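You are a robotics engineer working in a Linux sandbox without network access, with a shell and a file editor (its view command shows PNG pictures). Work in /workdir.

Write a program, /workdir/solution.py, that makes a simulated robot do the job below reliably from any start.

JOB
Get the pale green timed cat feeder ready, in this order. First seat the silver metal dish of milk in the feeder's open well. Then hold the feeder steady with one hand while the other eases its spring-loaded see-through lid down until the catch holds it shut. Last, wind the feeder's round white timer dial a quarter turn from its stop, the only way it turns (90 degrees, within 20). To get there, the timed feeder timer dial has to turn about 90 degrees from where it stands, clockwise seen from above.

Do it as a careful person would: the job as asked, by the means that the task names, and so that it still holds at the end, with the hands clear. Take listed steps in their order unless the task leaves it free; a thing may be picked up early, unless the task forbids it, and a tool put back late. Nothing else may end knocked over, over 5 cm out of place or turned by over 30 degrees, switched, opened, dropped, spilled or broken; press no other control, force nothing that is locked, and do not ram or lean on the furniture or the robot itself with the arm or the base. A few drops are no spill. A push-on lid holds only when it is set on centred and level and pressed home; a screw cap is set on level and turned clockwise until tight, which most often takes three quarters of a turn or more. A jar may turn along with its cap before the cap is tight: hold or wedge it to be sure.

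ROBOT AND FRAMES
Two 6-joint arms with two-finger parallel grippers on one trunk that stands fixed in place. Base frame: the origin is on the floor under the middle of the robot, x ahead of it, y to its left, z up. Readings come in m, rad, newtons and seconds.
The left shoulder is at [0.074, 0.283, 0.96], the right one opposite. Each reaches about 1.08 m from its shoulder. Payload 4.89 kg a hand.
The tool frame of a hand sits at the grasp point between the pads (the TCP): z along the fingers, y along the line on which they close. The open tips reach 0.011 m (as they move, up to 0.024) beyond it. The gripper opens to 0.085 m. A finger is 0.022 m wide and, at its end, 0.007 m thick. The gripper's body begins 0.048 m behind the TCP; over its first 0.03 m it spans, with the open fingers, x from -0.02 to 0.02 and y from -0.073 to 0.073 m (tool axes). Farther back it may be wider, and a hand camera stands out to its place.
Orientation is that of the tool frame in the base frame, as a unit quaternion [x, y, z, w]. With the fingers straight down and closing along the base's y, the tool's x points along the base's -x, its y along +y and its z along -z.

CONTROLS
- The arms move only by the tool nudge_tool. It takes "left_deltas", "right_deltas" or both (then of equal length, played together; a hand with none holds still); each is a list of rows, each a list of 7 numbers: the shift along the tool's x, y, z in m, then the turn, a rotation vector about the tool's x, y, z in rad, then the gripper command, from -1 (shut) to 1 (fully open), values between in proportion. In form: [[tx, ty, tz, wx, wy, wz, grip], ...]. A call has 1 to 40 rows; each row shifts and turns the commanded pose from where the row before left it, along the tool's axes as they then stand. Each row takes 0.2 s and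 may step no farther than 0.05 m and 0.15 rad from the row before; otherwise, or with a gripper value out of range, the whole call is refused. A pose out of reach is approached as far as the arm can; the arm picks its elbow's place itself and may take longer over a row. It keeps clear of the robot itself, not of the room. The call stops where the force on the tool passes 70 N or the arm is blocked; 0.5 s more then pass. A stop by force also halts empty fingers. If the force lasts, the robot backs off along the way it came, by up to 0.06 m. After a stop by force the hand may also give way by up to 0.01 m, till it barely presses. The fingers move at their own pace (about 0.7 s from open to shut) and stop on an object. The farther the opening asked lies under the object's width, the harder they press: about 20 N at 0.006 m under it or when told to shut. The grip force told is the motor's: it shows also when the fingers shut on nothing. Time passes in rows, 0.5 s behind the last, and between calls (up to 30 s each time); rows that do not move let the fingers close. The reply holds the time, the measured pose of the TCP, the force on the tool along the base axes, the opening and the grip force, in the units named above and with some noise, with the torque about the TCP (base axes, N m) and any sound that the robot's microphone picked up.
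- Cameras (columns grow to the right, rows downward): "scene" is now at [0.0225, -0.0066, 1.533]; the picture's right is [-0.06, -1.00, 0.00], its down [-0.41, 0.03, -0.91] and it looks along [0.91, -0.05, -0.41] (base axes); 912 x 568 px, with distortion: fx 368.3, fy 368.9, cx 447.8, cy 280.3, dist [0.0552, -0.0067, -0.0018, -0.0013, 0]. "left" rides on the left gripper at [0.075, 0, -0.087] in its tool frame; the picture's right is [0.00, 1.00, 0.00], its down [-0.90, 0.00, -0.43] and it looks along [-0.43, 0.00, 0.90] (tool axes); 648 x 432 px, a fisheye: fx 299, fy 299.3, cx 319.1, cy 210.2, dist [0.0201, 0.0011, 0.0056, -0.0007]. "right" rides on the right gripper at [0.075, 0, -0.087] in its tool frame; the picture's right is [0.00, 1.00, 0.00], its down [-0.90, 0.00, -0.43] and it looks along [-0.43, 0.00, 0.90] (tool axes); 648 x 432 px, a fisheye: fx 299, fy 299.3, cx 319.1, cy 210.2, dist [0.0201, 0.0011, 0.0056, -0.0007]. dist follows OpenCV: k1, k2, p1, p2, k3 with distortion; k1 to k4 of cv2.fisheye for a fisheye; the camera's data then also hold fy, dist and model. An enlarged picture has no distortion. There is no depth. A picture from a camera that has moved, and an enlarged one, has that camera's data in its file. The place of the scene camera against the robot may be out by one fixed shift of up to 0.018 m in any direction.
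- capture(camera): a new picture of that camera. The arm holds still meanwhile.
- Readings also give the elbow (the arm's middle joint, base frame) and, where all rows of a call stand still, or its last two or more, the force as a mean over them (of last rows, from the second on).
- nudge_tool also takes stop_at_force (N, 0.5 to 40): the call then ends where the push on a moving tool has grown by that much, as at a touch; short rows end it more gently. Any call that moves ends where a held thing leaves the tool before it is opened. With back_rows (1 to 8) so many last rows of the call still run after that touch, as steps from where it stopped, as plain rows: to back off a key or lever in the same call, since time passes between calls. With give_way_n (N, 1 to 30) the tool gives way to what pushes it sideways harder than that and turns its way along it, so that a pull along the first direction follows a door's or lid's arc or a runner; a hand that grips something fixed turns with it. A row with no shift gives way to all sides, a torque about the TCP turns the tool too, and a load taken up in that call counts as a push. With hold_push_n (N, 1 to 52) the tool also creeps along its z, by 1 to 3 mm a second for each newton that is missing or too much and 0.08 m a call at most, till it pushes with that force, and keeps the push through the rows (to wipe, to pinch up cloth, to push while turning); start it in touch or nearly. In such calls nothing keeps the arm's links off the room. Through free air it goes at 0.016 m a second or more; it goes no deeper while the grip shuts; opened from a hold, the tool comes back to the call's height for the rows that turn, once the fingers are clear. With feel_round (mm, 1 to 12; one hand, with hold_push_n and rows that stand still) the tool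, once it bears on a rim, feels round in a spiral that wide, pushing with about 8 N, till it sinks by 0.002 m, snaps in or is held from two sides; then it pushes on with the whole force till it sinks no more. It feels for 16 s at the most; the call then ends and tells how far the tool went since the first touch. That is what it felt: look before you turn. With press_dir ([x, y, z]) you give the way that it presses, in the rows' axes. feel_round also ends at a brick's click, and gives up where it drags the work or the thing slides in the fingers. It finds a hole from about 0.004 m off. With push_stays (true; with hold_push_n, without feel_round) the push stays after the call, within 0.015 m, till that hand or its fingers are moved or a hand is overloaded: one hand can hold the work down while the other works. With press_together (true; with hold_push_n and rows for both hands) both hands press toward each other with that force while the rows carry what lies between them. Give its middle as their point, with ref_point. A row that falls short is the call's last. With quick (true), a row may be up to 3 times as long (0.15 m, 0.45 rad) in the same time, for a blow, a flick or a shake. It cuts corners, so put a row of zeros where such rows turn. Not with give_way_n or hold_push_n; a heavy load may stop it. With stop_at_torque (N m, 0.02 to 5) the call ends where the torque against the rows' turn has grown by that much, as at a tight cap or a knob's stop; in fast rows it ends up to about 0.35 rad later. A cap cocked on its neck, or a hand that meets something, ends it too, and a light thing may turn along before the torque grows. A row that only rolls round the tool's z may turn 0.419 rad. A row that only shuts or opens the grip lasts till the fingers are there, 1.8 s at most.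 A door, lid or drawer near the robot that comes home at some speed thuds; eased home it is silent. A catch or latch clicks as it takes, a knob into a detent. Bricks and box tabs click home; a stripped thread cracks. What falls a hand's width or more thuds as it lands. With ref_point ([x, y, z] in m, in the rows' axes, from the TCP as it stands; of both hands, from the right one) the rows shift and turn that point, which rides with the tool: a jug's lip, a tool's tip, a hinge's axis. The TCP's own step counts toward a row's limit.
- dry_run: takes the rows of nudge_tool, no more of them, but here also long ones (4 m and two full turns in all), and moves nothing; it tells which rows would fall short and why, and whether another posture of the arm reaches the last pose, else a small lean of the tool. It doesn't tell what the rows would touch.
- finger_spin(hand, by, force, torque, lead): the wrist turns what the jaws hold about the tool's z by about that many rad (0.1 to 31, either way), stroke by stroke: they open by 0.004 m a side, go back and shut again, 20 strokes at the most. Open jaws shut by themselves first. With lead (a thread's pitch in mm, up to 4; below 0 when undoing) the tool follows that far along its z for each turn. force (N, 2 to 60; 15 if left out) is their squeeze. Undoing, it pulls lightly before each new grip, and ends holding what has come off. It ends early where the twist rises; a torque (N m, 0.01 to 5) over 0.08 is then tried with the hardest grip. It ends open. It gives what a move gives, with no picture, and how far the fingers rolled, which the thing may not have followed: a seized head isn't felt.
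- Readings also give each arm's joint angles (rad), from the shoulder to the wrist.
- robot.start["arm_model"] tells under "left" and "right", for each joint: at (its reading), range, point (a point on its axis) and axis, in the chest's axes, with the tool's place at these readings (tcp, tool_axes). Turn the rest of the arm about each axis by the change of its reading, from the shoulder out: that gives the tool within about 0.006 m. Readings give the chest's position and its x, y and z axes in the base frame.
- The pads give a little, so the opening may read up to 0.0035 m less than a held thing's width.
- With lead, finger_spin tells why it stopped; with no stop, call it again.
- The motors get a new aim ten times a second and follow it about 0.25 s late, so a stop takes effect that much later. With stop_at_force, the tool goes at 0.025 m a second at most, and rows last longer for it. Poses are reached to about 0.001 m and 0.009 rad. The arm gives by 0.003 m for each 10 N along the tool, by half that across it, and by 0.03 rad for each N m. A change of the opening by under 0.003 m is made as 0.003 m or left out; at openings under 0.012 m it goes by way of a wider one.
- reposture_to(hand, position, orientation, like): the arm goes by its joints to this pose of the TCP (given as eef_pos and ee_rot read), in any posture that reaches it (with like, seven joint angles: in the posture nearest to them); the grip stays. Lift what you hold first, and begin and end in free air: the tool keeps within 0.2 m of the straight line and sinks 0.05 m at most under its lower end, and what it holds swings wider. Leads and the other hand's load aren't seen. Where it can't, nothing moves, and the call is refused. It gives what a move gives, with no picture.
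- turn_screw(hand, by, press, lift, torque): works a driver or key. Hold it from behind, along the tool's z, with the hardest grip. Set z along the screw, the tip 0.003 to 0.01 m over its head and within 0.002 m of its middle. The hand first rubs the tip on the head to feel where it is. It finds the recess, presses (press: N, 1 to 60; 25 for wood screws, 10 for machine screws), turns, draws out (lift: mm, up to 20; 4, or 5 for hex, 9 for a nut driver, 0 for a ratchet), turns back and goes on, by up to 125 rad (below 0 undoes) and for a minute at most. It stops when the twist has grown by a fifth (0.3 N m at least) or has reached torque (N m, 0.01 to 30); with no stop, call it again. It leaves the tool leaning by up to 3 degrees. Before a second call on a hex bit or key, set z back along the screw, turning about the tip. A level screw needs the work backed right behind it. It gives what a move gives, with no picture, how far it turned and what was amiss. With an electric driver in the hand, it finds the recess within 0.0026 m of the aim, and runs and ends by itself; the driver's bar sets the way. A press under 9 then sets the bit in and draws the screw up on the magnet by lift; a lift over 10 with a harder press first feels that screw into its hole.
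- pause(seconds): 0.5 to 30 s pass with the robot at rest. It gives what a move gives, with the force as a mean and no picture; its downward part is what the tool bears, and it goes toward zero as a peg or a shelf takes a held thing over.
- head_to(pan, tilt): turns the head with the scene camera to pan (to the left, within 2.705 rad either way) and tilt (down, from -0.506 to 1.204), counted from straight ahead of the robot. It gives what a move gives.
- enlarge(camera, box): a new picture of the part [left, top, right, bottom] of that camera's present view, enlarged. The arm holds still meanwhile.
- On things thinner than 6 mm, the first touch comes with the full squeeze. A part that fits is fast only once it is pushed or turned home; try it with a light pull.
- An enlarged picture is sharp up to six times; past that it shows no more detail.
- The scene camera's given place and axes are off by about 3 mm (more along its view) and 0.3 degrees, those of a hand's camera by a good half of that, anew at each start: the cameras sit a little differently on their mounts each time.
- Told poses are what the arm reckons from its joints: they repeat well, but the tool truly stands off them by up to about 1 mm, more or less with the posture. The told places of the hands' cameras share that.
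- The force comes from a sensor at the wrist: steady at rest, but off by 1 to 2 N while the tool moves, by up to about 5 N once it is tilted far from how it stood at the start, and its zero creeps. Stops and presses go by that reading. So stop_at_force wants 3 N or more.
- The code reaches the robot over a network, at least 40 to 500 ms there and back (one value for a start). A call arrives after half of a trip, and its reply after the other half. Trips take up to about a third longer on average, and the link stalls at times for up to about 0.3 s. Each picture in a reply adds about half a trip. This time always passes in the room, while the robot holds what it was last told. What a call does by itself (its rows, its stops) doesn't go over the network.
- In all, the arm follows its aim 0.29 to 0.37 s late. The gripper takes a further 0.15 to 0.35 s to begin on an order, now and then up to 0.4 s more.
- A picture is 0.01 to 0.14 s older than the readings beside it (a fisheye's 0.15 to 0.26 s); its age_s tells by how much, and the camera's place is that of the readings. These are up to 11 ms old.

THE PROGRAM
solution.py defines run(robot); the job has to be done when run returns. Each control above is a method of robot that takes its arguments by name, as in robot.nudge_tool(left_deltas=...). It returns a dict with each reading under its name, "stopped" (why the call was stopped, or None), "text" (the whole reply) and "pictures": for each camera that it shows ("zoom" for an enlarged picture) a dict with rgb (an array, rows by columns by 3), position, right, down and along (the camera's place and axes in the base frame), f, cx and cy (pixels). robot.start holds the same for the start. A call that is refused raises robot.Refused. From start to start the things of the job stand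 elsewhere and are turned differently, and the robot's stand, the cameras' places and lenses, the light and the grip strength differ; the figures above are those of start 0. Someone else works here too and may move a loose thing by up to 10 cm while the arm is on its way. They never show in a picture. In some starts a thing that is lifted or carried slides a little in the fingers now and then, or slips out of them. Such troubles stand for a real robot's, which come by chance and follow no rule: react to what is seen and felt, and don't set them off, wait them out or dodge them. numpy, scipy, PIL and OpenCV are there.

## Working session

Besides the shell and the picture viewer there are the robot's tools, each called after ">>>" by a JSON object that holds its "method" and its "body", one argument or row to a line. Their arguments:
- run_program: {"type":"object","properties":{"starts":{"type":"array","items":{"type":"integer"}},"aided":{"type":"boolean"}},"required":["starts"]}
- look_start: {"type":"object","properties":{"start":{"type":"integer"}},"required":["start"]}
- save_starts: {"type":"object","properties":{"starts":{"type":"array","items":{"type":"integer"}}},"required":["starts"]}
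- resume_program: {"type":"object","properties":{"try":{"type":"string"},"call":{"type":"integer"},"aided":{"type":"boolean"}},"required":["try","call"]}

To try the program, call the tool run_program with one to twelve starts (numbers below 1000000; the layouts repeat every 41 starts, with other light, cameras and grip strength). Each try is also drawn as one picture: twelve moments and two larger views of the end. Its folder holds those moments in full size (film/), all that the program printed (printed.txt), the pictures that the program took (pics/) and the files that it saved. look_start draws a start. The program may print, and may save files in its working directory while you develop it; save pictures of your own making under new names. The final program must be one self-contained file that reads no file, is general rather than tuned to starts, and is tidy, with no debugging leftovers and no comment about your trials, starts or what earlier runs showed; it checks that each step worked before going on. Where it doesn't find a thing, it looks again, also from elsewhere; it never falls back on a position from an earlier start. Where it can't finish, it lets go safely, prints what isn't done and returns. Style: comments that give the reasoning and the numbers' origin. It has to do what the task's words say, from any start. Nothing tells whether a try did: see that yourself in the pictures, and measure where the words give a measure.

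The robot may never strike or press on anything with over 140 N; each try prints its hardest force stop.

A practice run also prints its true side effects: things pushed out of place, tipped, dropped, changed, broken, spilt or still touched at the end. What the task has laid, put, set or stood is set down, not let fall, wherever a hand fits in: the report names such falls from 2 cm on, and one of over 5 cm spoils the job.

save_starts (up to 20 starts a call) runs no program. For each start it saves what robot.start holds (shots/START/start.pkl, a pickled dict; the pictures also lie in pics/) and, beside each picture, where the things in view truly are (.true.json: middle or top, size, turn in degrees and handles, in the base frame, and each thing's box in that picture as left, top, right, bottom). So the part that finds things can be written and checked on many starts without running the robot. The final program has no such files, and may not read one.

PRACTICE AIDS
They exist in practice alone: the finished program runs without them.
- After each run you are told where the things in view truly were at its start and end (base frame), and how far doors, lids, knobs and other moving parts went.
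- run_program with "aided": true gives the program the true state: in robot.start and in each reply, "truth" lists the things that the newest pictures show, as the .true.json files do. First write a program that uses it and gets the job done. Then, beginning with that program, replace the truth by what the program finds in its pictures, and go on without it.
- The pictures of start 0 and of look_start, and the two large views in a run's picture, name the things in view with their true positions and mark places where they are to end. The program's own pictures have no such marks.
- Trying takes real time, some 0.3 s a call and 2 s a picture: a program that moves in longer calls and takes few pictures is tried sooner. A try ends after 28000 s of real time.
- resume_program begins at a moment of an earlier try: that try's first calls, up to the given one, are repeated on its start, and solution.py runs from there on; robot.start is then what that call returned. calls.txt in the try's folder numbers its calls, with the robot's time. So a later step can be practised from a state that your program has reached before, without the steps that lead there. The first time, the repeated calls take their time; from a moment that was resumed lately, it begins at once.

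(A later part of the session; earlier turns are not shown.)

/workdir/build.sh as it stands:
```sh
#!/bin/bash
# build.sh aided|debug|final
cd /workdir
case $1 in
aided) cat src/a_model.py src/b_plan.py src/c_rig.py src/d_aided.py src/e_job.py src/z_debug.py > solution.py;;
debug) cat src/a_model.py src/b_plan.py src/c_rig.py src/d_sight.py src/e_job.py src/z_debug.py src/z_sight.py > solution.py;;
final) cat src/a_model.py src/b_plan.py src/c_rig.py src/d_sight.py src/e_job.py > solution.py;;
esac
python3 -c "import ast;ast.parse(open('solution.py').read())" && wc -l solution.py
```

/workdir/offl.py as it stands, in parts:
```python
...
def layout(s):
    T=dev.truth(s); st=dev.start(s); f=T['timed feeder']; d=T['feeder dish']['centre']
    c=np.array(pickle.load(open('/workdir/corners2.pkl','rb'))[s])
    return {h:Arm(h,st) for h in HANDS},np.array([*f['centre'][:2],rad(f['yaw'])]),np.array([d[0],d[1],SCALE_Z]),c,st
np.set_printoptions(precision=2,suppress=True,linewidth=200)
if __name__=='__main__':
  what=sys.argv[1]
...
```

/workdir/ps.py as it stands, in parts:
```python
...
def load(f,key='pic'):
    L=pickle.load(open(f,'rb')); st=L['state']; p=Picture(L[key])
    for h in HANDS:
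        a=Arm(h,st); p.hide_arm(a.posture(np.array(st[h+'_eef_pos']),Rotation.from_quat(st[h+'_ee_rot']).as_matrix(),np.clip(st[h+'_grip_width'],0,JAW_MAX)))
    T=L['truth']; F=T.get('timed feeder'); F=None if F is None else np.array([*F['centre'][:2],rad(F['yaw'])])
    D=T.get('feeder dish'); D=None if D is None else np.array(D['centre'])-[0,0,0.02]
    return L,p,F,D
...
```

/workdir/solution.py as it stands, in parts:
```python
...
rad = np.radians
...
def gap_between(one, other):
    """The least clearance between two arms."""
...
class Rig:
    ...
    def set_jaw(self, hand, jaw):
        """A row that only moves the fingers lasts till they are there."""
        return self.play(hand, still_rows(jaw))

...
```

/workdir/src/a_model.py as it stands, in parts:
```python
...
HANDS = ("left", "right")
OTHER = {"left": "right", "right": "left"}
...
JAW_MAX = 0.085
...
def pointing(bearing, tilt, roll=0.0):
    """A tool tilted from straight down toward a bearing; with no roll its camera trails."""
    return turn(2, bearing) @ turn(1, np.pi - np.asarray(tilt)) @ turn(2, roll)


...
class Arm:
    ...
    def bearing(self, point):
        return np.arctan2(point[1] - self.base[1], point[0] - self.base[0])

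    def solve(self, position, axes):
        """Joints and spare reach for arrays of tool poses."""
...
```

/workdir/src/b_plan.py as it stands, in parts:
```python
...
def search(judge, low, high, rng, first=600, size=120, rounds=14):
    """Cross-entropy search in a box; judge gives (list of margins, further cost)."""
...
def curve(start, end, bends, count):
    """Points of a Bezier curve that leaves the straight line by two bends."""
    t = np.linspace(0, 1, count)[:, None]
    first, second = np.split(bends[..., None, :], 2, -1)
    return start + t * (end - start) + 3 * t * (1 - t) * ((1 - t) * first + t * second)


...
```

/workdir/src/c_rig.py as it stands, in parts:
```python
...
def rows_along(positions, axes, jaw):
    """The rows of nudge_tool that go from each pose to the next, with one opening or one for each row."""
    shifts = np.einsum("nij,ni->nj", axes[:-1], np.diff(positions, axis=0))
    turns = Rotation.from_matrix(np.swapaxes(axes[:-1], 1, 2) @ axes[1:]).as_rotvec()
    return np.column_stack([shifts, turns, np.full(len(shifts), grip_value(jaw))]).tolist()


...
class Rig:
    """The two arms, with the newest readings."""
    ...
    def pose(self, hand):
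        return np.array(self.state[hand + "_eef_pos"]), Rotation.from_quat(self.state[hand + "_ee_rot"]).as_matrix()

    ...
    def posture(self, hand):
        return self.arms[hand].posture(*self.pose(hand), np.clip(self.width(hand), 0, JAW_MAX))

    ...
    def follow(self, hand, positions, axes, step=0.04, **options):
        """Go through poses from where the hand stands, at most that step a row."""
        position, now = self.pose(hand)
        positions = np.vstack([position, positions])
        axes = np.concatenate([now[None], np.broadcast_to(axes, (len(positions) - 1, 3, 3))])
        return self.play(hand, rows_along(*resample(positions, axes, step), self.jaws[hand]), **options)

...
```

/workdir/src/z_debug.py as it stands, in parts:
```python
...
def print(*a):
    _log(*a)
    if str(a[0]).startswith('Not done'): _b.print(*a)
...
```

```bash
cd /workdir && ./build.sh debug
```

```text
1449 solution.py
```

>>> {"method": "run_program", "body": {
  "starts": [56,62,67,43,76,41,47,49],
  "aided": true
}}

```text
start 56: the program ran to its end; ended at 168 s after 54 calls; force stops 0; side effects: none; picture: runs/018_start56/film.png
truly, at the start (base frame, m): feeder dish middle [0.845, -0.091, 0.838], turned -90.0 degrees; timed feeder well top [0.893, 0.189, 0.811], turned 84.0 degrees; timed feeder middle [0.933, 0.185, 0.83], turned 84.0 degrees; timed feeder lid middle [0.792, 0.202, 0.942], turned to 105.0 degrees (shut 0.0, open 105.0); timed feeder timer dial middle [1.012, 0.141, 0.872], turned to 0.0 degrees (shut 0.0, open 240.0); food scale tare button middle [0.741, -0.146, 0.819], slid to -0.0 (shut 0.0, open 0.002)
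truly, at the end (base frame, m): feeder dish middle [0.892, 0.188, 0.831], turned -119.0 degrees; timed feeder well top [0.893, 0.19, 0.811], turned 84.0 degrees; timed feeder middle [0.933, 0.186, 0.83], turned 84.0 degrees; timed feeder lid middle [0.891, 0.191, 0.865], turned to -0.0 degrees (shut 0.0, open 105.0); timed feeder timer dial middle [1.011, 0.142, 0.872], turned to 95.9 degrees (shut 0.0, open 240.0); timed feeder catch key middle [1.017, 0.227, 0.863], slid to -0.0 (shut 0.0, open 0.002); kibble jar middle [1.037, -0.1, 0.87], turned -90.0 degrees; food scale middle [0.827, -0.091, 0.809], turned -90.0 degrees; food scale tare button middle [0.741, -0.146, 0.819], slid to -0.0 (shut 0.0, open 0.002); water jug middle [1.027, -0.271, 0.872], turned -90.0 degrees
truly, parts that move: timed feeder lid turns from 0 (shut) to 105 (open) degrees: 105 at the start, -0 to 105 on the way, -0 at the end; timed feeder timer dial turns from 0 (shut) to 240 (open) degrees: 0 at the start, 0 to 103.3 on the way, 95.9 at the end; food scale tare button slides from 0 (shut) to 2 (open) mm: -0 at the start, -0 to -0 on the way, -0 at the end; timed feeder catch key slides from 0 (shut) to 2 (open) mm: -0 at the start, -0 to -0 on the way, -0 at the end

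start 62: the program ran to its end; ended at 80 s after 36 calls; force stops 0; side effects: none; picture: runs/018_start62/film.png
truly, at the start (base frame, m): feeder dish middle [0.895, -0.234, 0.838], turned -90.0 degrees; timed feeder well top [0.933, 0.082, 0.811], turned 129.0 degrees; timed feeder middle [0.964, 0.107, 0.83], turned 129.0 degrees; timed feeder lid middle [0.854, 0.018, 0.942], turned to 105.0 degrees (shut 0.0, open 105.0); timed feeder timer dial middle [1.05, 0.132, 0.872], turned to 0.0 degrees (shut 0.0, open 240.0)
truly, at the end (base frame, m): feeder dish middle [0.932, 0.081, 0.831], turned -126.0 degrees; timed feeder middle [0.964, 0.108, 0.83], turned 129.0 degrees; timed feeder lid middle [0.853, 0.02, 0.942], turned to 105.0 degrees (shut 0.0, open 105.0); timed feeder timer dial middle [1.051, 0.133, 0.872], turned to 0.0 degrees (shut 0.0, open 240.0); timed feeder catch key middle [0.995, 0.197, 0.863], slid to -0.0 (shut 0.0, open 0.002); cat basket middle [0.965, 0.565, 0.947], turned -90.0 degrees; kibble jar middle [1.087, -0.15, 0.87], turned -90.0 degrees; food scale middle [0.877, -0.234, 0.809], turned -90.0 degrees; food scale tare button middle [0.791, -0.289, 0.819], slid to -0.0 (shut 0.0, open 0.002)
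truly, parts that move: timed feeder lid turns from 0 (shut) to 105 (open) degrees: 105 at the start, 105 to 105 on the way, 105 at the end; timed feeder timer dial turns from 0 (shut) to 240 (open) degrees: 0 at the start, 0 to 0 on the way, 0 at the end; timed feeder catch key slides from 0 (shut) to 2 (open) mm: -0 at the start, -0 to -0 on the way, -0 at the end; food scale tare button slides from 0 (shut) to 2 (open) mm: -0 at the start, -0 to -0 on the way, -0 at the end
Not done: shutting the lid, winding the dial (the right hand fell short of its aim)

start 67: the program ran to its end; ended at 133 s after 50 calls; force stops 0; side effects: none; picture: runs/018_start67/film.png
truly, at the start (base frame, m): feeder dish middle [0.895, -0.071, 0.838], turned -90.0 degrees; timed feeder well top [0.87, 0.152, 0.811], turned 79.0 degrees; timed feeder middle [0.909, 0.145, 0.83], turned 79.0 degrees; timed feeder lid middle [0.77, 0.172, 0.942], turned to 105.0 degrees (shut 0.0, open 105.0); timed feeder timer dial middle [0.984, 0.095, 0.872], turned to 0.0 degrees (shut 0.0, open 240.0)
truly, at the end (base frame, m): feeder dish middle [0.872, 0.154, 0.831], turned -88.0 degrees; timed feeder well top [0.87, 0.152, 0.811], turned 79.0 degrees; timed feeder middle [0.91, 0.144, 0.83], turned 79.0 degrees; timed feeder lid middle [0.869, 0.153, 0.865], turned to -0.0 degrees (shut 0.0, open 105.0); timed feeder timer dial middle [0.985, 0.095, 0.872], turned to 93.3 degrees (shut 0.0, open 240.0); timed feeder catch key middle [0.997, 0.179, 0.863], slid to -0.0 (shut 0.0, open 0.002); food scale middle [0.877, -0.071, 0.809], turned -90.0 degrees; kibble jar middle [1.087, -0.1, 0.87], turned -90.0 degrees; food scale tare button middle [0.791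, -0.126, 0.819], slid to -0.0 (shut 0.0, open 0.002); water jug middle [1.077, -0.252, 0.872], turned -90.0 degrees; food bowl middle [0.837, -0.281, 0.821], turned -90.0 degrees
truly, parts that move: timed feeder lid turns from 0 (shut) to 105 (open) degrees: 105 at the start, -0 to 105 on the way, -0 at the end; timed feeder timer dial turns from 0 (shut) to 240 (open) degrees: 0 at the start, 0 to 100.9 on the way, 93.3 at the end; timed feeder catch key slides from 0 (shut) to 2 (open) mm: -0 at the start, -0 to -0 on the way, -0 at the end; food scale tare button slides from 0 (shut) to 2 (open) mm: -0 at the start, -0 to -0 on the way, -0 at the end; left cat cabinet door turns from 0 (shut) to 105 (open) degrees: 0 at the start, 0 to 0 on the way, 0 at the end

start 43: the program ran to its end; ended at 134 s after 50 calls; force stops 0; side effects: none; picture: runs/018_start43/film.png
truly, at the start (base frame, m): feeder dish middle [0.845, -0.028, 0.838], turned -90.0 degrees; timed feeder well top [1.019, 0.18, 0.811], turned -178.0 degrees; timed feeder middle [1.018, 0.22, 0.83], turned -178.0 degrees; timed feeder lid middle [1.022, 0.078, 0.942], turned to 105.0 degrees (shut 0.0, open 105.0); timed feeder timer dial middle [1.05, 0.304, 0.872], turned to 0.0 degrees (shut 0.0, open 240.0); food scale tare button middle [0.741, -0.083, 0.819], slid to -0.0 (shut 0.0, open 0.002); food bowl middle [0.787, -0.238, 0.821], turned -90.0 degrees; food scale middle [0.827, -0.028, 0.809], turned -90.0 degrees
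truly, at the end (base frame, m): feeder dish middle [1.018, 0.181, 0.831], turned -92.0 degrees; timed feeder well top [1.019, 0.18, 0.811], turned -178.0 degrees; timed feeder middle [1.017, 0.22, 0.83], turned -178.0 degrees; timed feeder lid middle [1.018, 0.179, 0.865], turned to -0.0 degrees (shut 0.0, open 105.0); timed feeder timer dial middle [1.049, 0.304, 0.872], turned to 94.6 degrees (shut 0.0, open 240.0); timed feeder catch key middle [0.964, 0.298, 0.863], slid to -0.0 (shut 0.0, open 0.002); cat basket middle [0.915, 0.665, 0.947], turned -90.0 degrees; kibble jar middle [1.037, -0.05, 0.87], turned -90.0 degrees; food scale middle [0.827, -0.028, 0.809], turned -90.0 degrees
truly, parts that move: timed feeder lid turns from 0 (shut) to 105 (open) degrees: 105 at the start, -0 to 105 on the way, -0 at the end; timed feeder timer dial turns from 0 (shut) to 240 (open) degrees: 0 at the start, 0 to 101.5 on the way, 94.6 at the end; food scale tare button slides from 0 (shut) to 2 (open) mm: -0 at the start, -0 to -0 on the way, -0 at the end; timed feeder catch key slides from 0 (shut) to 2 (open) mm: -0 at the start, -0 to -0 on the way, -0 at the end; left cat cabinet door turns from 0 (shut) to 105 (open) degrees: 0 at the start, 0 to 0 on the way, 0 at the end

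start 76: the program ran to its end; ended at 124 s after 48 calls; force stops 0; side effects: none; picture: runs/018_start76/film.png
truly, at the start (base frame, m): feeder dish middle [0.894, -0.1, 0.838], turned -90.0 degrees; timed feeder middle [0.903, 0.196, 0.83], turned 114.0 degrees; timed feeder lid middle [0.773, 0.139, 0.942], turned to 105.0 degrees (shut 0.0, open 105.0); timed feeder timer dial middle [0.993, 0.197, 0.872], turned to 0.0 degrees (shut 0.0, open 240.0)
truly, at the end (base frame, m): feeder dish middle [0.869, 0.181, 0.831], turned -130.0 degrees; timed feeder well top [0.867, 0.18, 0.811], turned 114.0 degrees; timed feeder middle [0.903, 0.196, 0.83], turned 114.0 degrees; timed feeder lid middle [0.865, 0.18, 0.865], turned to -0.0 degrees (shut 0.0, open 105.0); timed feeder timer dial middle [0.993, 0.198, 0.872], turned to 93.7 degrees (shut 0.0, open 240.0); timed feeder catch key middle [0.956, 0.274, 0.863], slid to -0.0 (shut 0.0, open 0.002); kibble jar middle [1.037, -0.05, 0.87], turned -90.0 degrees; food scale middle [0.876, -0.1, 0.809], turned -90.0 degrees; food scale tare button middle [0.79, -0.155, 0.819], slid to -0.0 (shut 0.0, open 0.002)
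truly, parts that move: timed feeder lid turns from 0 (shut) to 105 (open) degrees: 105 at the start, -0 to 105 on the way, -0 at the end; timed feeder timer dial turns from 0 (shut) to 240 (open) degrees: 0 at the start, 0 to 100.4 on the way, 93.7 at the end; timed feeder catch key slides from 0 (shut) to 2 (open) mm: -0 at the start, -0 to -0 on the way, -0 at the end; food scale tare button slides from 0 (shut) to 2 (open) mm: -0 at the start, -0 to -0 on the way, -0 at the end

start 41: the program ran to its end; ended at 137 s after 50 calls; force stops 0; side effects: none; picture: runs/018_start41/film.png
truly, at the start (base frame, m): feeder dish middle [0.846, -0.1, 0.838], turned -90.0 degrees; timed feeder well top [0.916, 0.218, 0.811], turned -90.0 degrees; timed feeder middle [0.876, 0.218, 0.83], turned -90.0 degrees; timed feeder lid middle [1.018, 0.217, 0.942], turned to 105.0 degrees (shut 0.0, open 105.0); timed feeder timer dial middle [0.793, 0.253, 0.872], turned to 0.0 degrees (shut 0.0, open 240.0); timed feeder catch key middle [0.796, 0.168, 0.863], slid to -0.0 (shut 0.0, open 0.002)
truly, at the end (base frame, m): feeder dish middle [0.916, 0.216, 0.831], turned -91.0 degrees; timed feeder well top [0.916, 0.218, 0.811], turned -90.0 degrees; timed feeder middle [0.876, 0.218, 0.83], turned -90.0 degrees; timed feeder lid middle [0.917, 0.217, 0.865], turned to -0.0 degrees (shut 0.0, open 105.0); timed feeder timer dial middle [0.793, 0.253, 0.872], turned to 92.7 degrees (shut 0.0, open 240.0); timed feeder catch key middle [0.796, 0.168, 0.863], slid to -0.0 (shut 0.0, open 0.002); food scale middle [0.828, -0.1, 0.809], turned -90.0 degrees; food scale tare button middle [0.742, -0.155, 0.819], slid to -0.0 (shut 0.0, open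 0.002)
truly, parts that move: timed feeder lid turns from 0 (shut) to 105 (open) degrees: 105 at the start, -0 to 105 on the way, -0 at the end; timed feeder timer dial turns from 0 (shut) to 240 (open) degrees: 0 at the start, 0 to 100.1 on the way, 92.7 at the end; timed feeder catch key slides from 0 (shut) to 2 (open) mm: -0 at the start, -0 to -0 on the way, -0 at the end; food scale tare button slides from 0 (shut) to 2 (open) mm: -0 at the start, -0 to -0 on the way, -0 at the end

start 47: the program ran to its end; ended at 130 s after 51 calls; force stops 0; side effects: none; picture: runs/018_start47/film.png
truly, at the start (base frame, m): feeder dish middle [0.89, -0.2, 0.838], turned -90.0 degrees; timed feeder well top [0.931, 0.132, 0.811], turned 48.0 degrees; timed feeder middle [0.961, 0.105, 0.83], turned 48.0 degrees; timed feeder lid middle [0.857, 0.201, 0.942], turned to 105.0 degrees (shut 0.0, open 105.0); timed feeder timer dial middle [0.999, 0.023, 0.872], turned to 0.0 degrees (shut 0.0, open 240.0)
truly, at the end (base frame, m): feeder dish middle [0.934, 0.133, 0.831], turned -90.0 degrees; timed feeder well top [0.931, 0.13, 0.811], turned 48.0 degrees; timed feeder middle [0.961, 0.103, 0.83], turned 48.0 degrees; timed feeder lid middle [0.931, 0.132, 0.865], turned to -0.0 degrees (shut 0.0, open 105.0); timed feeder timer dial middle [0.999, 0.022, 0.872], turned to 95.4 degrees (shut 0.0, open 240.0); timed feeder catch key middle [1.054, 0.087, 0.863], slid to -0.0 (shut 0.0, open 0.002); kibble jar middle [1.037, -0.15, 0.87], turned -90.0 degrees; food scale middle [0.872, -0.2, 0.809], turned -90.0 degrees; food scale tare button middle [0.786, -0.255, 0.819], slid to -0.0 (shut 0.0, open 0.002); water jug middle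 [1.072, -0.38, 0.872], turned -90.0 degrees
truly, parts that move: timed feeder lid turns from 0 (shut) to 105 (open) degrees: 105 at the start, -0 to 105 on the way, -0 at the end; timed feeder timer dial turns from 0 (shut) to 240 (open) degrees: 0 at the start, 0 to 102.5 on the way, 95.4 at the end; timed feeder catch key slides from 0 (shut) to 2 (open) mm: -0 at the start, -0 to -0 on the way, -0 at the end; food scale tare button slides from 0 (shut) to 2 (open) mm: -0 at the start, -0 to -0 on the way, -0 at the end; spinning cat toy power switch turns from 0 (shut) to 24 (open) degrees: -0 at the start, -0 to -0 on the way, -0 at the end; spinning cat toy arm turns from 0 (shut) to 360 (open) degrees: 0 at the start, 0 to 0 on the way, 0 at the end

start 49: the program ran to its end; ended at 81 s after 35 calls; force stops 0; side effects: none; picture: runs/018_start49/film.png
truly, at the start (base frame, m): feeder dish middle [0.839, -0.2, 0.838], turned -90.0 degrees; timed feeder well top [0.812, 0.052, 0.811], turned 140.0 degrees; timed feeder middle [0.838, 0.083, 0.83], turned 140.0 degrees; timed feeder lid middle [0.747, -0.025, 0.942], turned to 105.0 degrees (shut 0.0, open 105.0); timed feeder timer dial middle [0.918, 0.124, 0.872], turned to 0.0 degrees (shut 0.0, open 240.0)
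truly, at the end (base frame, m): feeder dish middle [0.814, 0.053, 0.831], turned -170.0 degrees; timed feeder well top [0.812, 0.052, 0.811], turned 140.0 degrees; timed feeder middle [0.838, 0.083, 0.83], turned 140.0 degrees; timed feeder lid middle [0.747, -0.024, 0.942], turned to 104.4 degrees (shut 0.0, open 105.0); timed feeder timer dial middle [0.918, 0.124, 0.872], turned to 0.0 degrees (shut 0.0, open 240.0); timed feeder catch key middle [0.851, 0.176, 0.863], slid to -0.0 (shut 0.0, open 0.002); food scale tare button middle [0.735, -0.255, 0.819], slid to -0.0 (shut 0.0, open 0.002); food scale middle [0.821, -0.2, 0.809], turned -90.0 degrees; cat basket middle [0.965, 0.565, 0.947], turned -90.0 degrees; kibble jar middle [1.087, -0.15, 0.87], turned -90.0 degrees
truly, parts that move: timed feeder lid turns from 0 (shut) to 105 (open) degrees: 105 at the start, 104.2 to 105 on the way, 104.4 at the end; timed feeder timer dial turns from 0 (shut) to 240 (open) degrees: 0 at the start, 0 to 0 on the way, 0 at the end; timed feeder catch key slides from 0 (shut) to 2 (open) mm: -0 at the start, -0 to -0 on the way, -0 at the end; food scale tare button slides from 0 (shut) to 2 (open) mm: -0 at the start, -0 to -0 on the way, -0 at the end; spinning cat toy power switch turns from 0 (shut) to 24 (open) degrees: -0 at the start, -0 to -0 on the way, -0 at the end; spinning cat toy arm turns from 0 (shut) to 360 (open) degrees: 0 at the start, 0 to 0 on the way, 0 at the end; left cat cabinet door turns from 0 (shut) to 105 (open) degrees: 0 at the start, 0 to 0 on the way, 0 at the end
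Not done: shutting the lid, winding the dial (the right hand fell short of its aim)
```

```bash
cd /workdir && for s in 62 49; do tail -12 runs/018_start$s/log.txt | cut -c1-330; echo; done; for s in 56 67 43 76 41 47; do grep -E 'ease_lid|FAIL|STOP|!!!' runs/018_start$s/log.txt | grep -E 'click|FAIL|STOP|!!!|TOUCH' | cut -c1-200; done
```

```text
   SEE dish 8 left ok [0.936 0.079 0.81 ] vs belief [ 0.4  1.  -4.8] vs true (array([ 3.6, -2.3, -1.2]), 0) tilt [-0.2 -0.2] share 1.00 n 35
   plan left (0.94, 0.61, array([ 0.041, -0.112, -0.227,  0.406,  2.334,  5.674, -0.433,  0.043, -0.406,  1.19 ,  0.317,  0.084]))
60.5 set_jaw<travel l 1 [0.924 0.166 0.914] w 0.0 F [0.8, -1.1, -0.8] Fo [-0.3, 0.7, -0.1]  
65.6 travel<hold_feeder l 19 [1.024 0.21  0.924] w 0.0 F [-0.2, -1.5, -0.7] Fo [-0.1, 0.5, -0.3]  
   SEE feeder 9 left ok [0.964 0.109 2.248] vs belief [-3.5  1.5  0.3] vs true [ 0.5  0.9 -0.2] share 0.87 firm 2.1 n 33
67.4 hold_feeder<shut_lid l 4 [1.019 0.213 0.898] w 0.0 F [-0.1, -1.3, 0.3] Fo [0.2, 0.7, -0.1]  
69.9 hold_feeder<shut_lid l 15 [1.019 0.213 0.887] w 0.0 F [0.2, -1.0, 0.9] Fo [-0.1, 0.6, -0.2] TOUCH 
71.6 hold_feeder<shut_lid l 5 [1.019 0.213 0.887] w 0.0 F [-3.5, -0.7, 8.1] Fo [0.1, 0.7, -0.5]  
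77.2 travel<ease_lid r 21 [0.753 0.087 0.987] w 0.0853 F [-0.1, 1.5, 0.9] Fo [-1.3, 0.0, 7.3]  {'right hand out of reach, approached as far as the arm can': "row 21 (row 21: the arm would meet the robot's body; short by 0.01 m and 0.017 rad)"}
Not done: shutting the lid, winding the dial (the right hand fell short of its aim)
78.9 leave<let_go l 5 [0.981 0.221 0.963] w 0.0 F [0.4, -1.1, -0.2] Fo [-0.2, 1.4, 0.5]  
80.2 leave<let_go r 5 [0.753 0.087 1.016] w 0.0853 F [-0.5, 1.2, 0.4] Fo [-0.3, -1.0, 0.0]  {'right hand out of reach, approached as far as the arm can': "row 3 (row 3: the arm would meet the robot's body; short by 0.021 m and 0.0 rad)"}

   SEE dish 7 right ok [0.815 0.052 0.81 ] vs belief [-0.7  0.2 -2.7] vs true (array([ 1. , -0.5, -1. ]), 0) tilt [ 0.2 -0.6] share 1.00 n 34
   plan left (0.23, 0.94, array([ 0.033, -0.112, -1.587,  0.232, -0.485,  3.897, -0.489,  0.028, -0.431,  1.112,  0.112,  0.12 ]))
60.7 travel<park r 21 [ 0.451 -0.399  1.152] w 0.0129 F [0.9, -0.5, -0.9] Fo [0.2, 0.8, -0.6]  
63.6 set_jaw<travel l 1 [0.45  0.401 1.149] w 0.0 F [0.1, 0.4, -0.5] Fo [1.0, 0.0, -0.5]  
67.8 travel<hold_feeder l 17 [0.884 0.194 0.924] w 0.0 F [0.5, 0.0, -0.1] Fo [1.0, 0.1, -0.9]  
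   SEE feeder 8 left ok [0.839 0.084 2.446] vs belief [-0.8  0.8 -0.3] vs true [0.6 1.3 0.1] share 0.76 firm 5.1 n 38
69.8 hold_feeder<shut_lid l 4 [0.885 0.196 0.899] w 0.0 F [0.0, -0.6, -0.3] Fo [1.0, -0.2, -0.8]  
72.4 hold_feeder<shut_lid l 15 [0.885 0.195 0.887] w 0.0 F [-0.2, -0.7, 1.3] Fo [0.8, -0.1, -0.6] TOUCH 
74.2 hold_feeder<shut_lid l 5 [0.885 0.195 0.887] w 0.0 F [-1.5, -0.8, 7.5] Fo [0.7, -0.2, -0.8]  
79.1 travel<ease_lid r 18 [0.627 0.018 1.052] w 0.0847 F [-0.9, -2.8, 0.6] Fo [-1.4, -0.5, 7.4]  {'right hand out of reach, approached as far as the arm can': 'row 17 (row 17: the arm would meet the other arm; short by 0.014 m and 0.035 rad)'}
Not done: shutting the lid, winding the dial (the right hand fell short of its aim)
80.9 leave<let_go l 5 [0.847 0.206 0.962] w 0.0 F [0.0, -0.7, -1.0] Fo [-1.1, -2.7, 0.5]  

120.1 ease_lid<shut_lid l 26 [0.862 0.096 0.9  ] w 0.0525 F [-2.2, -0.2, -0.9] Fo [0.4, -0.5, 8.2]  {'heard': 'click'}
125.9 ease_lid<shut_lid l 13 [0.866 0.132 0.904] w 0.0525 F [-2.1, 0.4, 1.4] Fo [0.6, -1.0, 8.1] TOUCH 
92.1 ease_lid<shut_lid l 15 [0.948 0.243 0.902] w 0.0556 F [0.8, 0.2, -0.7] Fo [-1.9, -0.3, 7.6]  {'heard': 'click'}
   SEE dish 5 left FAIL [1.017 0.18  0.886] vs belief [-3.3  0.9  4.1] vs true (array([-1.1,  0.6, -0.8]), 2) tilt [ 0.4 -1.6] share 0.78 n 18
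94.0 ease_lid<shut_lid r 15 [0.906 0.182 0.895] w 0.0292 F [1.7, -2.2, -1.6] Fo [-0.2, 0.7, 8.1]  {'heard': 'click'}
100.0 ease_lid<shut_lid r 12 [0.942 0.182 0.897] w 0.0292 F [2.3, -1.5, 0.9] Fo [-0.2, 0.7, 7.9] TOUCH 
90.1 ease_lid<shut_lid r 16 [0.948 0.105 0.899] w 0.0456 F [-1.8, 0.4, -2.1] Fo [-1.3, 0.5, 8.5]  {'heard': 'click'}
95.7 ease_lid<shut_lid r 13 [0.933 0.137 0.903] w 0.0456 F [-2.0, 0.0, -0.3] Fo [-1.5, 0.3, 8.5] TOUCH 
101.0 ease_lid<shut_lid l 16 [0.812 0.29  0.895] w 0.0296 F [0.1, 2.0, 0.4] Fo [-1.0, -0.3, 8.8]  {'heard': 'click'}
106.8 ease_lid<shut_lid l 12 [0.847 0.288 0.899] w 0.0296 F [0.8, 1.8, 2.5] Fo [-0.6, -0.4, 8.8] TOUCH 
85.7 ease_lid<shut_lid l 16 [0.853 0.048 0.893] w 0.0283 F [2.3, 1.8, -0.1] Fo [-1.6, 0.0, 7.6]  {'heard': 'click'}
91.1 ease_lid<shut_lid l 13 [0.877 0.073 0.897] w 0.0283 F [2.0, 1.5, 2.7] Fo [-1.2, -0.1, 7.4] TOUCH 
```

```bash
cd /workdir && cat src/a_model.py src/b_plan.py src/c_rig.py > solution.py && cat >> solution.py <<'EOF'

import pickle
PARK = {hand: (np.array([0.45, side * 0.40, 1.15]), pointing(-side * 0.5, 0.5))
        for hand, side in (("left", 1), ("right", -1))}
def run(robot):
    rig=Rig(robot); rng=np.random.default_rng(1); out=[]
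    def go(h,p,R):
        a=rig.arms[h]; rig.follow(h,*a.pose(curve(rig.posture(h).joints,a.solve(p,R)[0],np.zeros(12),40)[1:]))
    for h in HANDS: go(h,*PARK[h])
    def probe(h,n):
        a=rig.arms[h]; k=0
        while k<n:
            p=rng.uniform([0.55,-0.2,0.95],[1.05,0.4,1.2]); R=pointing(a.bearing(p)+rng.uniform(-1.7,1.7),rng.uniform(0.2,1.5),rng.uniform(-3.14,3.14))
            q,sp=a.solve(p,R)
            if sp<0.01 or abs(q[4]-np.pi/2)>1.25 or abs(q[5])>3: continue
            J=curve(rig.posture(h).joints,q,np.zeros(12),41); P,A=a.pose(J)
            P[0],A[0]=rig.pose(h)
            try: r=robot.dry_run(**{h+'_deltas':rows_along(P,A,JAW_MAX)})
            except robot.Refused as e: print('refused',e); k+=1; continue
            if len(out)<3: print(r['text'],[x for x in r])
            out.append(dict(h=h,J=J,other=rig.posture(OTHER[h]).joints,text=r['text'])); k+=1
    for h in HANDS: probe(h,60)
    for h in HANDS:
        s=rig.arms[h].side
        for p,R in (([0.88,0.15,1.05],pointing(-s*1.4,0.3,0.3)),([0.8,0.1,1.05],pointing(s*0.1,0.5,1.5))):
            go(h,np.array(p),R); probe(OTHER[h],40)
        go(h,*PARK[h])
    pickle.dump(out,open('dry.pkl','wb'))
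EOF
```

```text
(no output)
```

>>> {"method": "run_program", "body": {
  "starts": [41],
  "aided": true
}}

```text
start 41: the program ran to its end; ended at 131 s after 288 calls; force stops 0; side effects: none; picture: runs/019_start41/film.png
truly, at the start (base frame, m): feeder dish middle [0.846, -0.1, 0.838], turned -90.0 degrees; timed feeder well top [0.916, 0.218, 0.811], turned -90.0 degrees; timed feeder middle [0.876, 0.218, 0.83], turned -90.0 degrees; timed feeder lid middle [1.018, 0.217, 0.942], turned to 105.0 degrees (shut 0.0, open 105.0); timed feeder timer dial middle [0.793, 0.253, 0.872], turned to 0.0 degrees (shut 0.0, open 240.0); timed feeder catch key middle [0.796, 0.168, 0.863], slid to -0.0 (shut 0.0, open 0.002)
truly, at the end (base frame, m): feeder dish middle [0.846, -0.1, 0.838], turned -90.0 degrees; timed feeder well top [0.916, 0.218, 0.811], turned -90.0 degrees; timed feeder middle [0.876, 0.218, 0.83], turned -90.0 degrees; timed feeder lid middle [1.018, 0.217, 0.942], turned to 105.0 degrees (shut 0.0, open 105.0); timed feeder timer dial middle [0.793, 0.253, 0.872], turned to 0.0 degrees (shut 0.0, open 240.0)
truly, parts that move: timed feeder lid turns from 0 (shut) to 105 (open) degrees: 105 at the start, 105 to 105 on the way, 105 at the end; timed feeder timer dial turns from 0 (shut) to 240 (open) degrees: 0 at the start, 0 to 0 on the way, 0 at the end; timed feeder catch key slides from 0 (shut) to 2 (open) mm: -0 at the start, -0 to -0 on the way, -0 at the end; food scale tare button slides from 0 (shut) to 2 (open) mm: -0 at the start, -0 to -0 on the way, -0 at the end
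every row is in reach ['stopped', 'text', 'every row is in reach', 'truth', 'pictures']
every row is in reach ['stopped', 'text', 'every row is in reach', 'truth', 'pictures']
every row is in reach ['stopped', 'text', 'every row is in reach', 'truth', 'pictures']
```

```bash
cd /workdir && cat > dry.py <<'EOF'
import pickle,re,collections,sys
from offl import *
arms,F,D,C,st=layout(0)
out=sum([pickle.load(open(f,'rb')) for f in sys.argv[1:]],[])
names=['pad']*4+['f1']*4+['f2']*4+['f3']*4+['kn']*4+['kn2']*4+['lk']*4+['lk2']*4+['lk3']*4+['cam','box','palm','palm']+['w%d'%i for i in range(5)]+['up0','up1','up2','el0','el1']+['fo%d'%i for i in range(7)]+['wa0','wa1','wa2','wb0','wb1','wb2']
def pair(a,b,ia=slice(None),ib=slice(None)):
    I=np.arange(len(a.radii))[ia]; K=np.arange(len(b.radii))[ib]
    d=np.linalg.norm(a.balls[I][:,None]-b.balls[K],axis=-1)-a.radii[I][:,None]-b.radii[K]
    i,k=np.unravel_index(d.argmin(),d.shape); return round(d.min()*1000),names[I[i]],names[K[k]]
if __name__=='__main__':
  okself=[];okoth=[]
  for o in out:
    a=arms[o['h']]; b=arms[OTHER[o['h']]]; ot=b.posture(*b.pose(o['other']),JAW_MAX)
    post=lambda i:a.posture(*a.pose(o['J'][i]),JAW_MAX)
    m=re.search(r'row (\d+)',o['text']); n=int(m.group(1)) if m else 41
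    for i in range(1,n):
        p=post(i); okself.append(pair(p,p,slice(0,43),slice(45,60))); okoth.append(pair(p,ot))
    if m:
        p,q=post(n-1),post(n)
        print(o['h'][0],o['text'][:110].replace('\n',' '),'|',np.round(np.degrees(o['J'][n])),'self',pair(p,p,slice(0,43),slice(45,60))[0],pair(q,q,slice(0,43),slice(45,60)),'other',pair(p,ot)[0],pair(q,ot))
  print(sorted(okself)[:25]); print(sorted(okoth)[:40])
EOF
python3 dry.py runs/019_start41/dry.pkl | cut -c1-900 | sed 's/the arm would meet//' | head -70
```

```text
l left hand would fall short: row 34, 35, 36, 37, 38, 39, 40 (row 34:  the robot's body; short | [-38.  35.  68. -39.  33. -38.] self 21 (21, 'w2', 'wa2') other 240 (211, 'w4', 'lk2')
l left hand would fall short: row 40 (row 40:  the robot's body; short by 0.014 m and 0.017 ra | [-22.  57.  68. -50.  32. 114.] self 21 (19, 'lk3', 'wa0') other 375 (371, 'up0', 'up0')
r right hand would fall short: row 38, 39, 40 (row 38:  the robot's body; short by 0.009 m and | [  35.   60.   35.   -1.  148. -115.] self 21 (19, 'lk3', 'wa0') other 256 (231, 'w4', 'pad')
r right hand would fall short: row 40 (row 40:  the other arm; short by 0.019 m and 0.035 rad; | [ 36.  51.  26. -32. 111.  92.] self 28 (28, 'w2', 'wa2') other 1 (-16, 'lk2', 'wb1')
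r right hand would fall short: row 37, 38, 39, 40 (row 37:  the robot's body; short by 0.004 m | [ 29.  39.  82. -67. 154.  37.] self 16 (12, 'lk3', 'wa0') other 198 (180, 'w4', 'up2')
r right hand would fall short: row 40 (row 40:  the other arm; short by 0.005 m and 0.0 rad; n | [ 46.  53.  44. -47. 114.   6.] self 28 (27, 'w2', 'wa2') other 39 (19, 'wb1', 'up2')
r right hand would fall short: row 35, 36, 37, 38, 39, 40 (row 35:  the other arm; short by 0. | [ 44.  33.  78. -50. 143. -98.] self 22 (21, 'w2', 'wa2') other 53 (26, 'w4', 'up2')
r right hand would fall short: row 34, 35, 36, 37, 38, 39, 40 (row 34:  the other arm; short b | [ 18.  19.  93. -41.  46. -14.] self 43 (43, 'w2', 'wa2') other 0 (-10, 'kn2', 'wb0')
r right hand would fall short: row 39, 40 (row 39:  the other arm; short by 0.012 m and 0.017  | [ 25.  49.  30. -15.  95.  41.] self 32 (32, 'w2', 'wa2') other -11 (-24, 'cam', 'w1')
r right hand would fall short: row 34, 35, 36, 37, 38, 39, 40 (row 34:  the other arm; short b | [ 20.  30.  57. -22.  91. 102.] self 33 (33, 'w2', 'wa2') other 6 (-14, 'cam', 'w3')
r right hand would fall short: row 39, 40 (row 39:  the other arm; short by 0.01 m and 0.035 r | [ 24.  38.  61. -18. 121. 106.] self 26 (26, 'w2', 'wa2') other -2 (-16, 'cam', 'box')
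r right hand would fall short: row 34, 35, 36, 37, 38, 39, 40 (row 34:  the other arm; short b | [ 18.  25.  72. -34.  62. -69.] self 40 (40, 'w2', 'wa2') other 18 (-2, 'box', 'w4')
r right hand would fall short: row 29, 30, 31, 32, 33, 34, 35, 36, 37, 38, 39, 40 (row 29:  th | [ 30.  20.  75. -40. 116.  33.] self 27 (27, 'w2', 'wa2') other 7 (-15, 'lk3', 'w4')
r right hand would fall short: row 36, 37, 38, 39, 40 (row 36:  the other arm; short by 0.016  | [ 28.  17.  97. -46.  91. 127.] self 33 (33, 'w2', 'wa2') other -5 (-20, 'cam', 'wb0')
r right hand would fall short: row 28, 29, 30, 31, 32, 33, 34, 35, 36, 37, 38, 39, 40 (row 28: the arm would mee | [  32.   33.   74.  -56.  124. -113.] self 26 (25, 'w2', 'wa2') other 5 (-19, 'lk3', 'w2')
r right hand would fall short: row 38, 39, 40 (row 38:  the other arm; short by 0.022 m and 0. | [ 21.  50.  54.  -3.  28. 130.] self 45 (45, 'w2', 'wa2') other -37 (-41, 'w0', 'palm')
r right hand would fall short: row 39, 40 (row 39:  the other arm; short by 0.006 m and 0.017  | [  25.   41.   51.  -36.  129. -148.] self 24 (24, 'w2', 'wa2') other 19 (-4, 'w3', 'w4')
r right hand would fall short: row 39, 40 (row 39:  the other arm; short by 0.015 m and 0.052  | [ 25.  18.  76.  -9.  68. 112.] self 38 (38, 'w2', 'wa2') other 6 (-8, 'cam', 'wb0')
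r right hand would fall short: row 35, 36, 37, 38, 39, 40 (row 35:  the other arm; short by 0. | [ 20.  23.  71. -39.  79.  34.] self 36 (36, 'w2', 'wa2') other 6 (-9, 'kn2', 'w3')
r right hand would fall short: row 30, 31, 32, 33, 34, 35, 36, 37, 38, 39, 40 (row 30:  the ot | [ 16.  30.  82. -61.  59.  27.] self 40 (40, 'w2', 'wa2') other -2 (-21, 'kn2', 'w2')
l left hand would fall short: row 36, 37, 38, 39, 40 (row 36:  the robot's body; short by 0.01 | [-12.  37.  65.  -2.  31. -56.] self 20 (16, 'lk3', 'wa0') other 14 (-5, 'w4', 'w2')
l left hand would fall short: row 37, 38, 39, 40 (row 37:  the other arm; short by 0.014 m and | [ -4.  34.  63. -21. 110. -94.] self 38 (38, 'w2', 'wa2') other -2 (-18, 'cam', 'w2')
l left hand would fall short: row 38, 39, 40 (row 38:  the other arm; short by 0.018 m and 0.0 | [ -15.   52.   29.  -36.   74. -158.] self 30 (29, 'w2', 'wa2') other 5 (-14, 'w2', 'w4')
l left hand would fall short: row 27, 28, 29, 30, 31, 32, 33, 34, 35, 36, 37, 38, 40 (row 27:  | [-14.  30.  75. -52.  75.  16.] self 30 (30, 'w2', 'wa2') other -13 (-35, 'lk2', 'w1')
l left hand would fall short: row 33, 34, 35, 36, 37, 38, 39, 40 (row 33:  the other arm; shor | [ -5.  54.  51. -68. 149. 132.] self 45 (45, 'w2', 'wa2') other -26 (-35, 'box', 'w0')
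l left hand would fall short: row 36, 37, 38, 39, 40 (row 36:  the other arm; short by 0.008 m | [ -15.   17.   70.   -4.  108. -146.] self 38 (37, 'w2', 'wa2') other 4 (-9, 'cam', 'wb0')
l left hand would fall short: row 40 (row 40:  the other arm; short by 0.014 m and 0.087 rad;  | [ -12.   56.   33.  -52.   42. -142.] self 23 (22, 'w2', 'wa2') other 4 (-16, 'w4', 'w4')
l left hand would fall short: row 35, 36, 37, 38, 39, 40 (row 35:  the robot's body; short by  | [-30.  27.  79.   8.  33. -66.] self 21 (21, 'w2', 'wa2') other 27 (32, 'w1', 'wb0')
l left hand would fall short: row 35, 36, 37, 38, 39, 40 (row 35:  the other arm; short by 0.0 | [ -4.  58.  36. -29. 136.   1.] self 43 (43, 'w2', 'wa2') other 3 (-10, 'wb0', 'cam')
l left hand would fall short: row 38, 39, 40 (row 38:  the other arm; short by 0.01 m and 0.07 | [ -22.   11.  110.  -58.   47. -100.] self 24 (23, 'w2', 'wa2') other -5 (-16, 'cam', 'wb0')
l left hand would fall short: row 35, 36, 37, 38, 39, 40 (row 35:  the other arm; short by 0.0 | [ -4.  50.  72. -64.  48. -98.] self 24 (23, 'w2', 'wa2') other -9 (-21, 'w4', 'cam')
l left hand would fall short: row 37, 38, 39, 40 (row 37:  the other arm; short by 0.005 m and | [ -7.  12. 107. -48. 111. -18.] self 38 (38, 'w2', 'wa2') other -2 (-6, 'lk3', 'wb1')
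l left hand would fall short: row 38, 39, 40 (row 38:  the other arm; short by 0.009 m and 0.0 | [ -30.   11.   86.   11.   32. -138.] self 21 (20, 'box', 'fo6') other -3 (-15, 'cam', 'wb0')
l left hand would fall short: row 36, 37, 38, 39, 40 (row 36:  the other arm; short by 0.005 m | [-27.   9. 112. -48.  58.  76.] self 26 (26, 'w2', 'wa2') other 3 (-6, 'lk2', 'wb1')
l left hand would fall short: row 24, 25, 26, 27, 28, 29, 30, 31, 32, 33, 34, 35, 36, 37, 38, 39, 40 (row 24: th | [-11.   5.  98. -31.  96.  23.] self 35 (35, 'w2', 'wa2') other 8 (-10, 'box', 'wb2')
l left hand would fall short: row 25, 26, 27, 28, 29, 30, 31, 32, 33, 34, 35, 36, 37, 38, 39, 40 (row 25: the ar | [-13.   5.  83. -17.  91.  21.] self 34 (34, 'w2', 'wa2') other 8 (-6, 'kn2', 'wb0')
l left hand would fall short: row 34, 35, 36, 37, 38, 39, 40 (row 34:  the other arm; short by | [ -9.  45.  44. -41.  73. 106.] self 29 (29, 'w2', 'wa2') other 9 (-4, 'wb0', 'w3')
l left hand would fall short: row 32, 33, 34, 35, 36, 37, 38, 39, 40 (row 32:  the other arm;  | [-12.  18.  97. -29. 107.  29.] self 37 (37, 'w2', 'wa2') other -5 (-16, 'lk', 'lk3')
l left hand would fall short: row 28, 29, 30, 31, 32, 33, 34, 35, 36, 37, 38, 39, 40 (row 28:  | [   3.   14.   87.   -5.  144. -102.] self 44 (44, 'w2', 'wa2') other -7 (-19, 'pad', 'w0')
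l left hand would fall short: row 27, 28, 29, 30, 31, 32, 33, 34, 35, 36, 37, 38, 39, 40 (row 27: the arm would  | [ -5.  19.  80. -10. 111. -57.] self 38 (38, 'w2', 'wa2') other -23 (-37, 'kn2', 'w0')
l left hand would fall short: row 36, 37, 38, 39, 40 (row 36:  the other arm; short by 0.009 m | [  -4.   48.   67.  -67.   31. -144.] self 21 (19, 'box', 'fo6') other -3 (-18, 'wb2', 'cam')
l left hand would fall short: row 32, 33, 34, 35, 36, 37, 38, 39 (row 32:  the other arm; shor | [ -15.   22.   94.  -38.   69. -107.] self 28 (28, 'w2', 'wa2') other -17 (-14, 'lk', 'cam')
l left hand would fall short: row 25, 26, 27, 28, 29, 30, 31, 32, 33, 34, 35, 36, 37, 38, 39, 40 (row 25: the ar | [ -4.   5. 106. -27. 124.   8.] self 41 (41, 'w2', 'wa2') other 5 (-7, 'lk2', 'wb0')
l left hand would fall short: row 23, 24, 25, 26, 27, 28, 29, 30, 31, 32, 33, 34, 35 (row 23:  | [ -9.   8.  87. -22.  91. -56.] self 34 (33, 'w2', 'wa2') other 2 (-15, 'lk3', 'w3')
l left hand would fall short: row 24, 25, 26, 27, 28, 29, 30, 31, 32, 33, 34, 35, 36, 37, 38, 39, 40 (row 24: th | [ -6.  12.  90. -21. 105.  18.] self 37 (37, 'w2', 'wa2') other 12 (-3, 'box', 'w2')
l left hand would fall short: row 36, 37, 38, 39, 40 (row 36:  the other arm; short by 0.01 m  | [-14.  42.  37.  -8.  74.  72.] self 30 (29, 'w2', 'wa2') other -15 (-18, 'lk3', 'w1')
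l left hand would fall short: row 28, 29, 30, 31, 32, 33, 34, 35, 36, 37, 38, 39, 40 (row 28:  | [-17.  10.  90. -11.  77.  14.] self 30 (30, 'w2', 'wa2') other 9 (-1, 'box', 'wb1')
l left hand would fall short: row 30, 31, 32, 33, 34, 35, 36, 37, 38, 39, 40 (row 30:  the oth | [-11.  21.  65. -20.  75. 108.] self 30 (29, 'w2', 'wa2') other 0 (-14, 'box', 'w3')
l left hand would fall short: row 29, 30, 31, 32, 33, 34, 35, 36, 37, 38, 39, 40 (row 29:  the | [ -2.  15.  82. -30. 115. 121.] self 39 (39, 'w2', 'wa2') other 12 (1, 'box', 'w4')
l left hand would fall short: row 32, 33, 34, 35, 36, 37, 38, 39, 40 (row 32:  the other arm;  | [-17.  16.  89. -31.  50.  32.] self 23 (19, 'cam', 'fo6') other 4 (-8, 'w1', 'w4')
l left hand would fall short: row 32, 33, 34, 35, 36, 37, 38, 39, 40 (row 32:  the other arm;  | [ -9.  24.  87.   3. 139. -25.] self 43 (44, 'w2', 'wa2') other 0 (-10, 'box', 'lk3')
l left hand would fall short: row 28, 29, 30, 31, 32, 33, 34, 35, 36, 37, 38, 39, 40 (row 28:  | [-13.  15.  90. -40.  73.  25.] self 29 (29, 'w2', 'wa2') other 3 (-12, 'box', 'w3')
l left hand would fall short: row 21, 22, 23, 24, 25, 26, 27, 28, 29, 30, 31, 32, 33, 34, 35 (row 21: the arm wo | [ -7.   8.  73. -10.  91. -38.] self 34 (34, 'w2', 'wa2') other 10 (-8, 'lk2', 'w4')
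[(8, 'cam', 'wa0'), (10, 'cam', 'wa0'), (13, 'cam', 'wa0'), (16, 'cam', 'wa0'), (16, 'lk3', 'wa0'), (19, 'cam', 'wa0'), (20, 'box', 'fo6'), (20, 'lk3', 'wa0'), (20, 'w2', 'wa2'), (20, 'w2', 'wa2'), (20, 'w2', 'wa2'), (20, 'w2', 'wa2'), (20, 'w2', 'wa2'), (20, 'w2', 'wa2'), (20, 'w2', 'wa2'), (21, 'w2', 'wa2'), (21, 'w2', 'wa2'), (21, 'w2', 'wa2'), (21, 'w2', 'wa2'), (21, 'w2', 'wa2'), (21, 'w2', 'wa2'), (21, 'w2', 'wa2'), (21, 'w2', 'wa2'), (21, 'w2', 'wa2'), (21, 'w2', 'wa2')]
[(-37, 'w0', 'palm'), (-35, 'cam', 'w0'), (-33, 'cam', 'w1'), (-30, 'w0', 'lk'), (-27, 'cam', 'w1'), (-26, 'box', 'w1'), (-23, 'kn2', 'w0'), (-21, 'palm', 'f3'), (-19, 'palm', 'kn'), (-19, 'w0', 'lk'), (-18, 'f1', 'cam'), (-18, 'lk', 'cam'), (-17, 'lk', 'cam'), (-17, 'w0', 'box'), (-16, 'lk3', 'cam'), (-15, 'box', 'box'), (-15, 'f1', 'cam'), (-15, 'lk3', 'cam'), (-15, 'pad', 'cam'), (-14, 'f1', 'cam'), (-14, 'palm', 'box'), (-13, 'cam', 'w0'), (-13, 'f3', 'lk3'), (-13, 'kn', 'lk3'), (-13, 'kn2', 'w1'), (-13, 'lk', 'box'), (-13, 'lk', 'kn2'), (-13, 'lk3', 'cam'), (-12, 'box', 'box'), (-12, 'f3', 'lk2'), (-11, 'cam', 'w1'), (-10, 'f1', 'cam'), (-10, 'kn2', 'lk2'), (-10, 'lk3', 'cam'), (-10, 'lk3', 'lk3'), (-9, 'kn', 'cam'), (-9, 'lk', 'kn'), (-9, 'w4', 'cam'), (-8, 'box', 'w1'), (-8, 'f1', 'lk')]
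```

```bash
cd /workdir && python3 - <<'EOF'
s=open('solution.py').read()
a=s.index("    def probe(h,n):")
s=s[:a]+'''    def ask(h,J):
        a=rig.arms[h]; P,A=a.pose(J); P[0],A[0]=rig.pose(h)
        try: r=robot.dry_run(**{h+'_deltas':rows_along(P,A,rig.jaws[h])})
        except robot.Refused as e: print('refused',e); return
        out.append(dict(h=h,J=J,other=rig.posture(OTHER[h]).joints,text=r['text'],jaw=rig.jaws[h]))
    h='right'; a=rig.arms[h]
    for jaw in (JAW_MAX,0.03):
      rig.set_jaw(h,jaw)
      for k in range(100):
        q=np.array([0.0,rng.uniform(0.4,0.9),rng.uniform(0.6,1.4),rng.uniform(-1.3,0.3),rad(125),rng.uniform(-2.9,2.9)])
        q2=q.copy(); q2[4]=rad(165)
        ask(h,np.vstack([curve(rig.posture(h).joints,q,np.zeros(12),21),curve(q,q2,np.zeros(12),21)[1:]]))
    rig.set_jaw(h,JAW_MAX)
    pickle.dump(out,open('dry_self.pkl','wb')); out.clear()
    for h in HANDS:
        s=rig.arms[h].side; o=OTHER[h]; a=rig.arms[o]
        for p,R in (([0.88,0.18*s,1.05],pointing(-s*1.4,0.3,0.3)),([0.95,0.05*s,1.05],pointing(-s*0.3,0.5,1.5)),([0.8,0.1*s,1.05],pointing(s*0.2,0.3,1.5))):
            go(h,np.array(p),R); k=0; ot=rig.posture(h)
            while k<25:
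                p=rng.uniform([0.55,-0.3,0.95],[1.0,0.3,1.2]); R=pointing(a.bearing(p)+rng.uniform(-1.7,1.7),rng.uniform(0.2,1.5),rng.uniform(-3.14,3.14))
                q,sp=a.solve(p,R)
                if sp<0.01 or abs(q[4]-np.pi/2)>0.9 or abs(q[5])>3: continue
                J=curve(rig.posture(o).joints,q,np.zeros(12),31); run=a.posture(*a.pose(J),JAW_MAX)
                g=gap_between(run,ot._replace(balls=ot.balls[45:57],radii=ot.radii[45:57])); g2=gap_between(run,ot._replace(balls=ot.balls[:45],radii=ot.radii[:45]))
                if g.min()>0.0: continue
                i=np.argmax(g<0.0); j=np.argmax(g<0.07)
                if g2[:i].min()<0.02 or j<2: continue
                ask(o,np.vstack([curve(J[0],J[j-1],np.zeros(12),21),curve(J[j-1],J[i],np.zeros(12),21)[1:]])); k+=1
        go(h,*PARK[h])
    pickle.dump(out,open('dry.pkl','wb'))
'''
open('solution.py','w').write(s)
EOF
```

```text
(no output)
```

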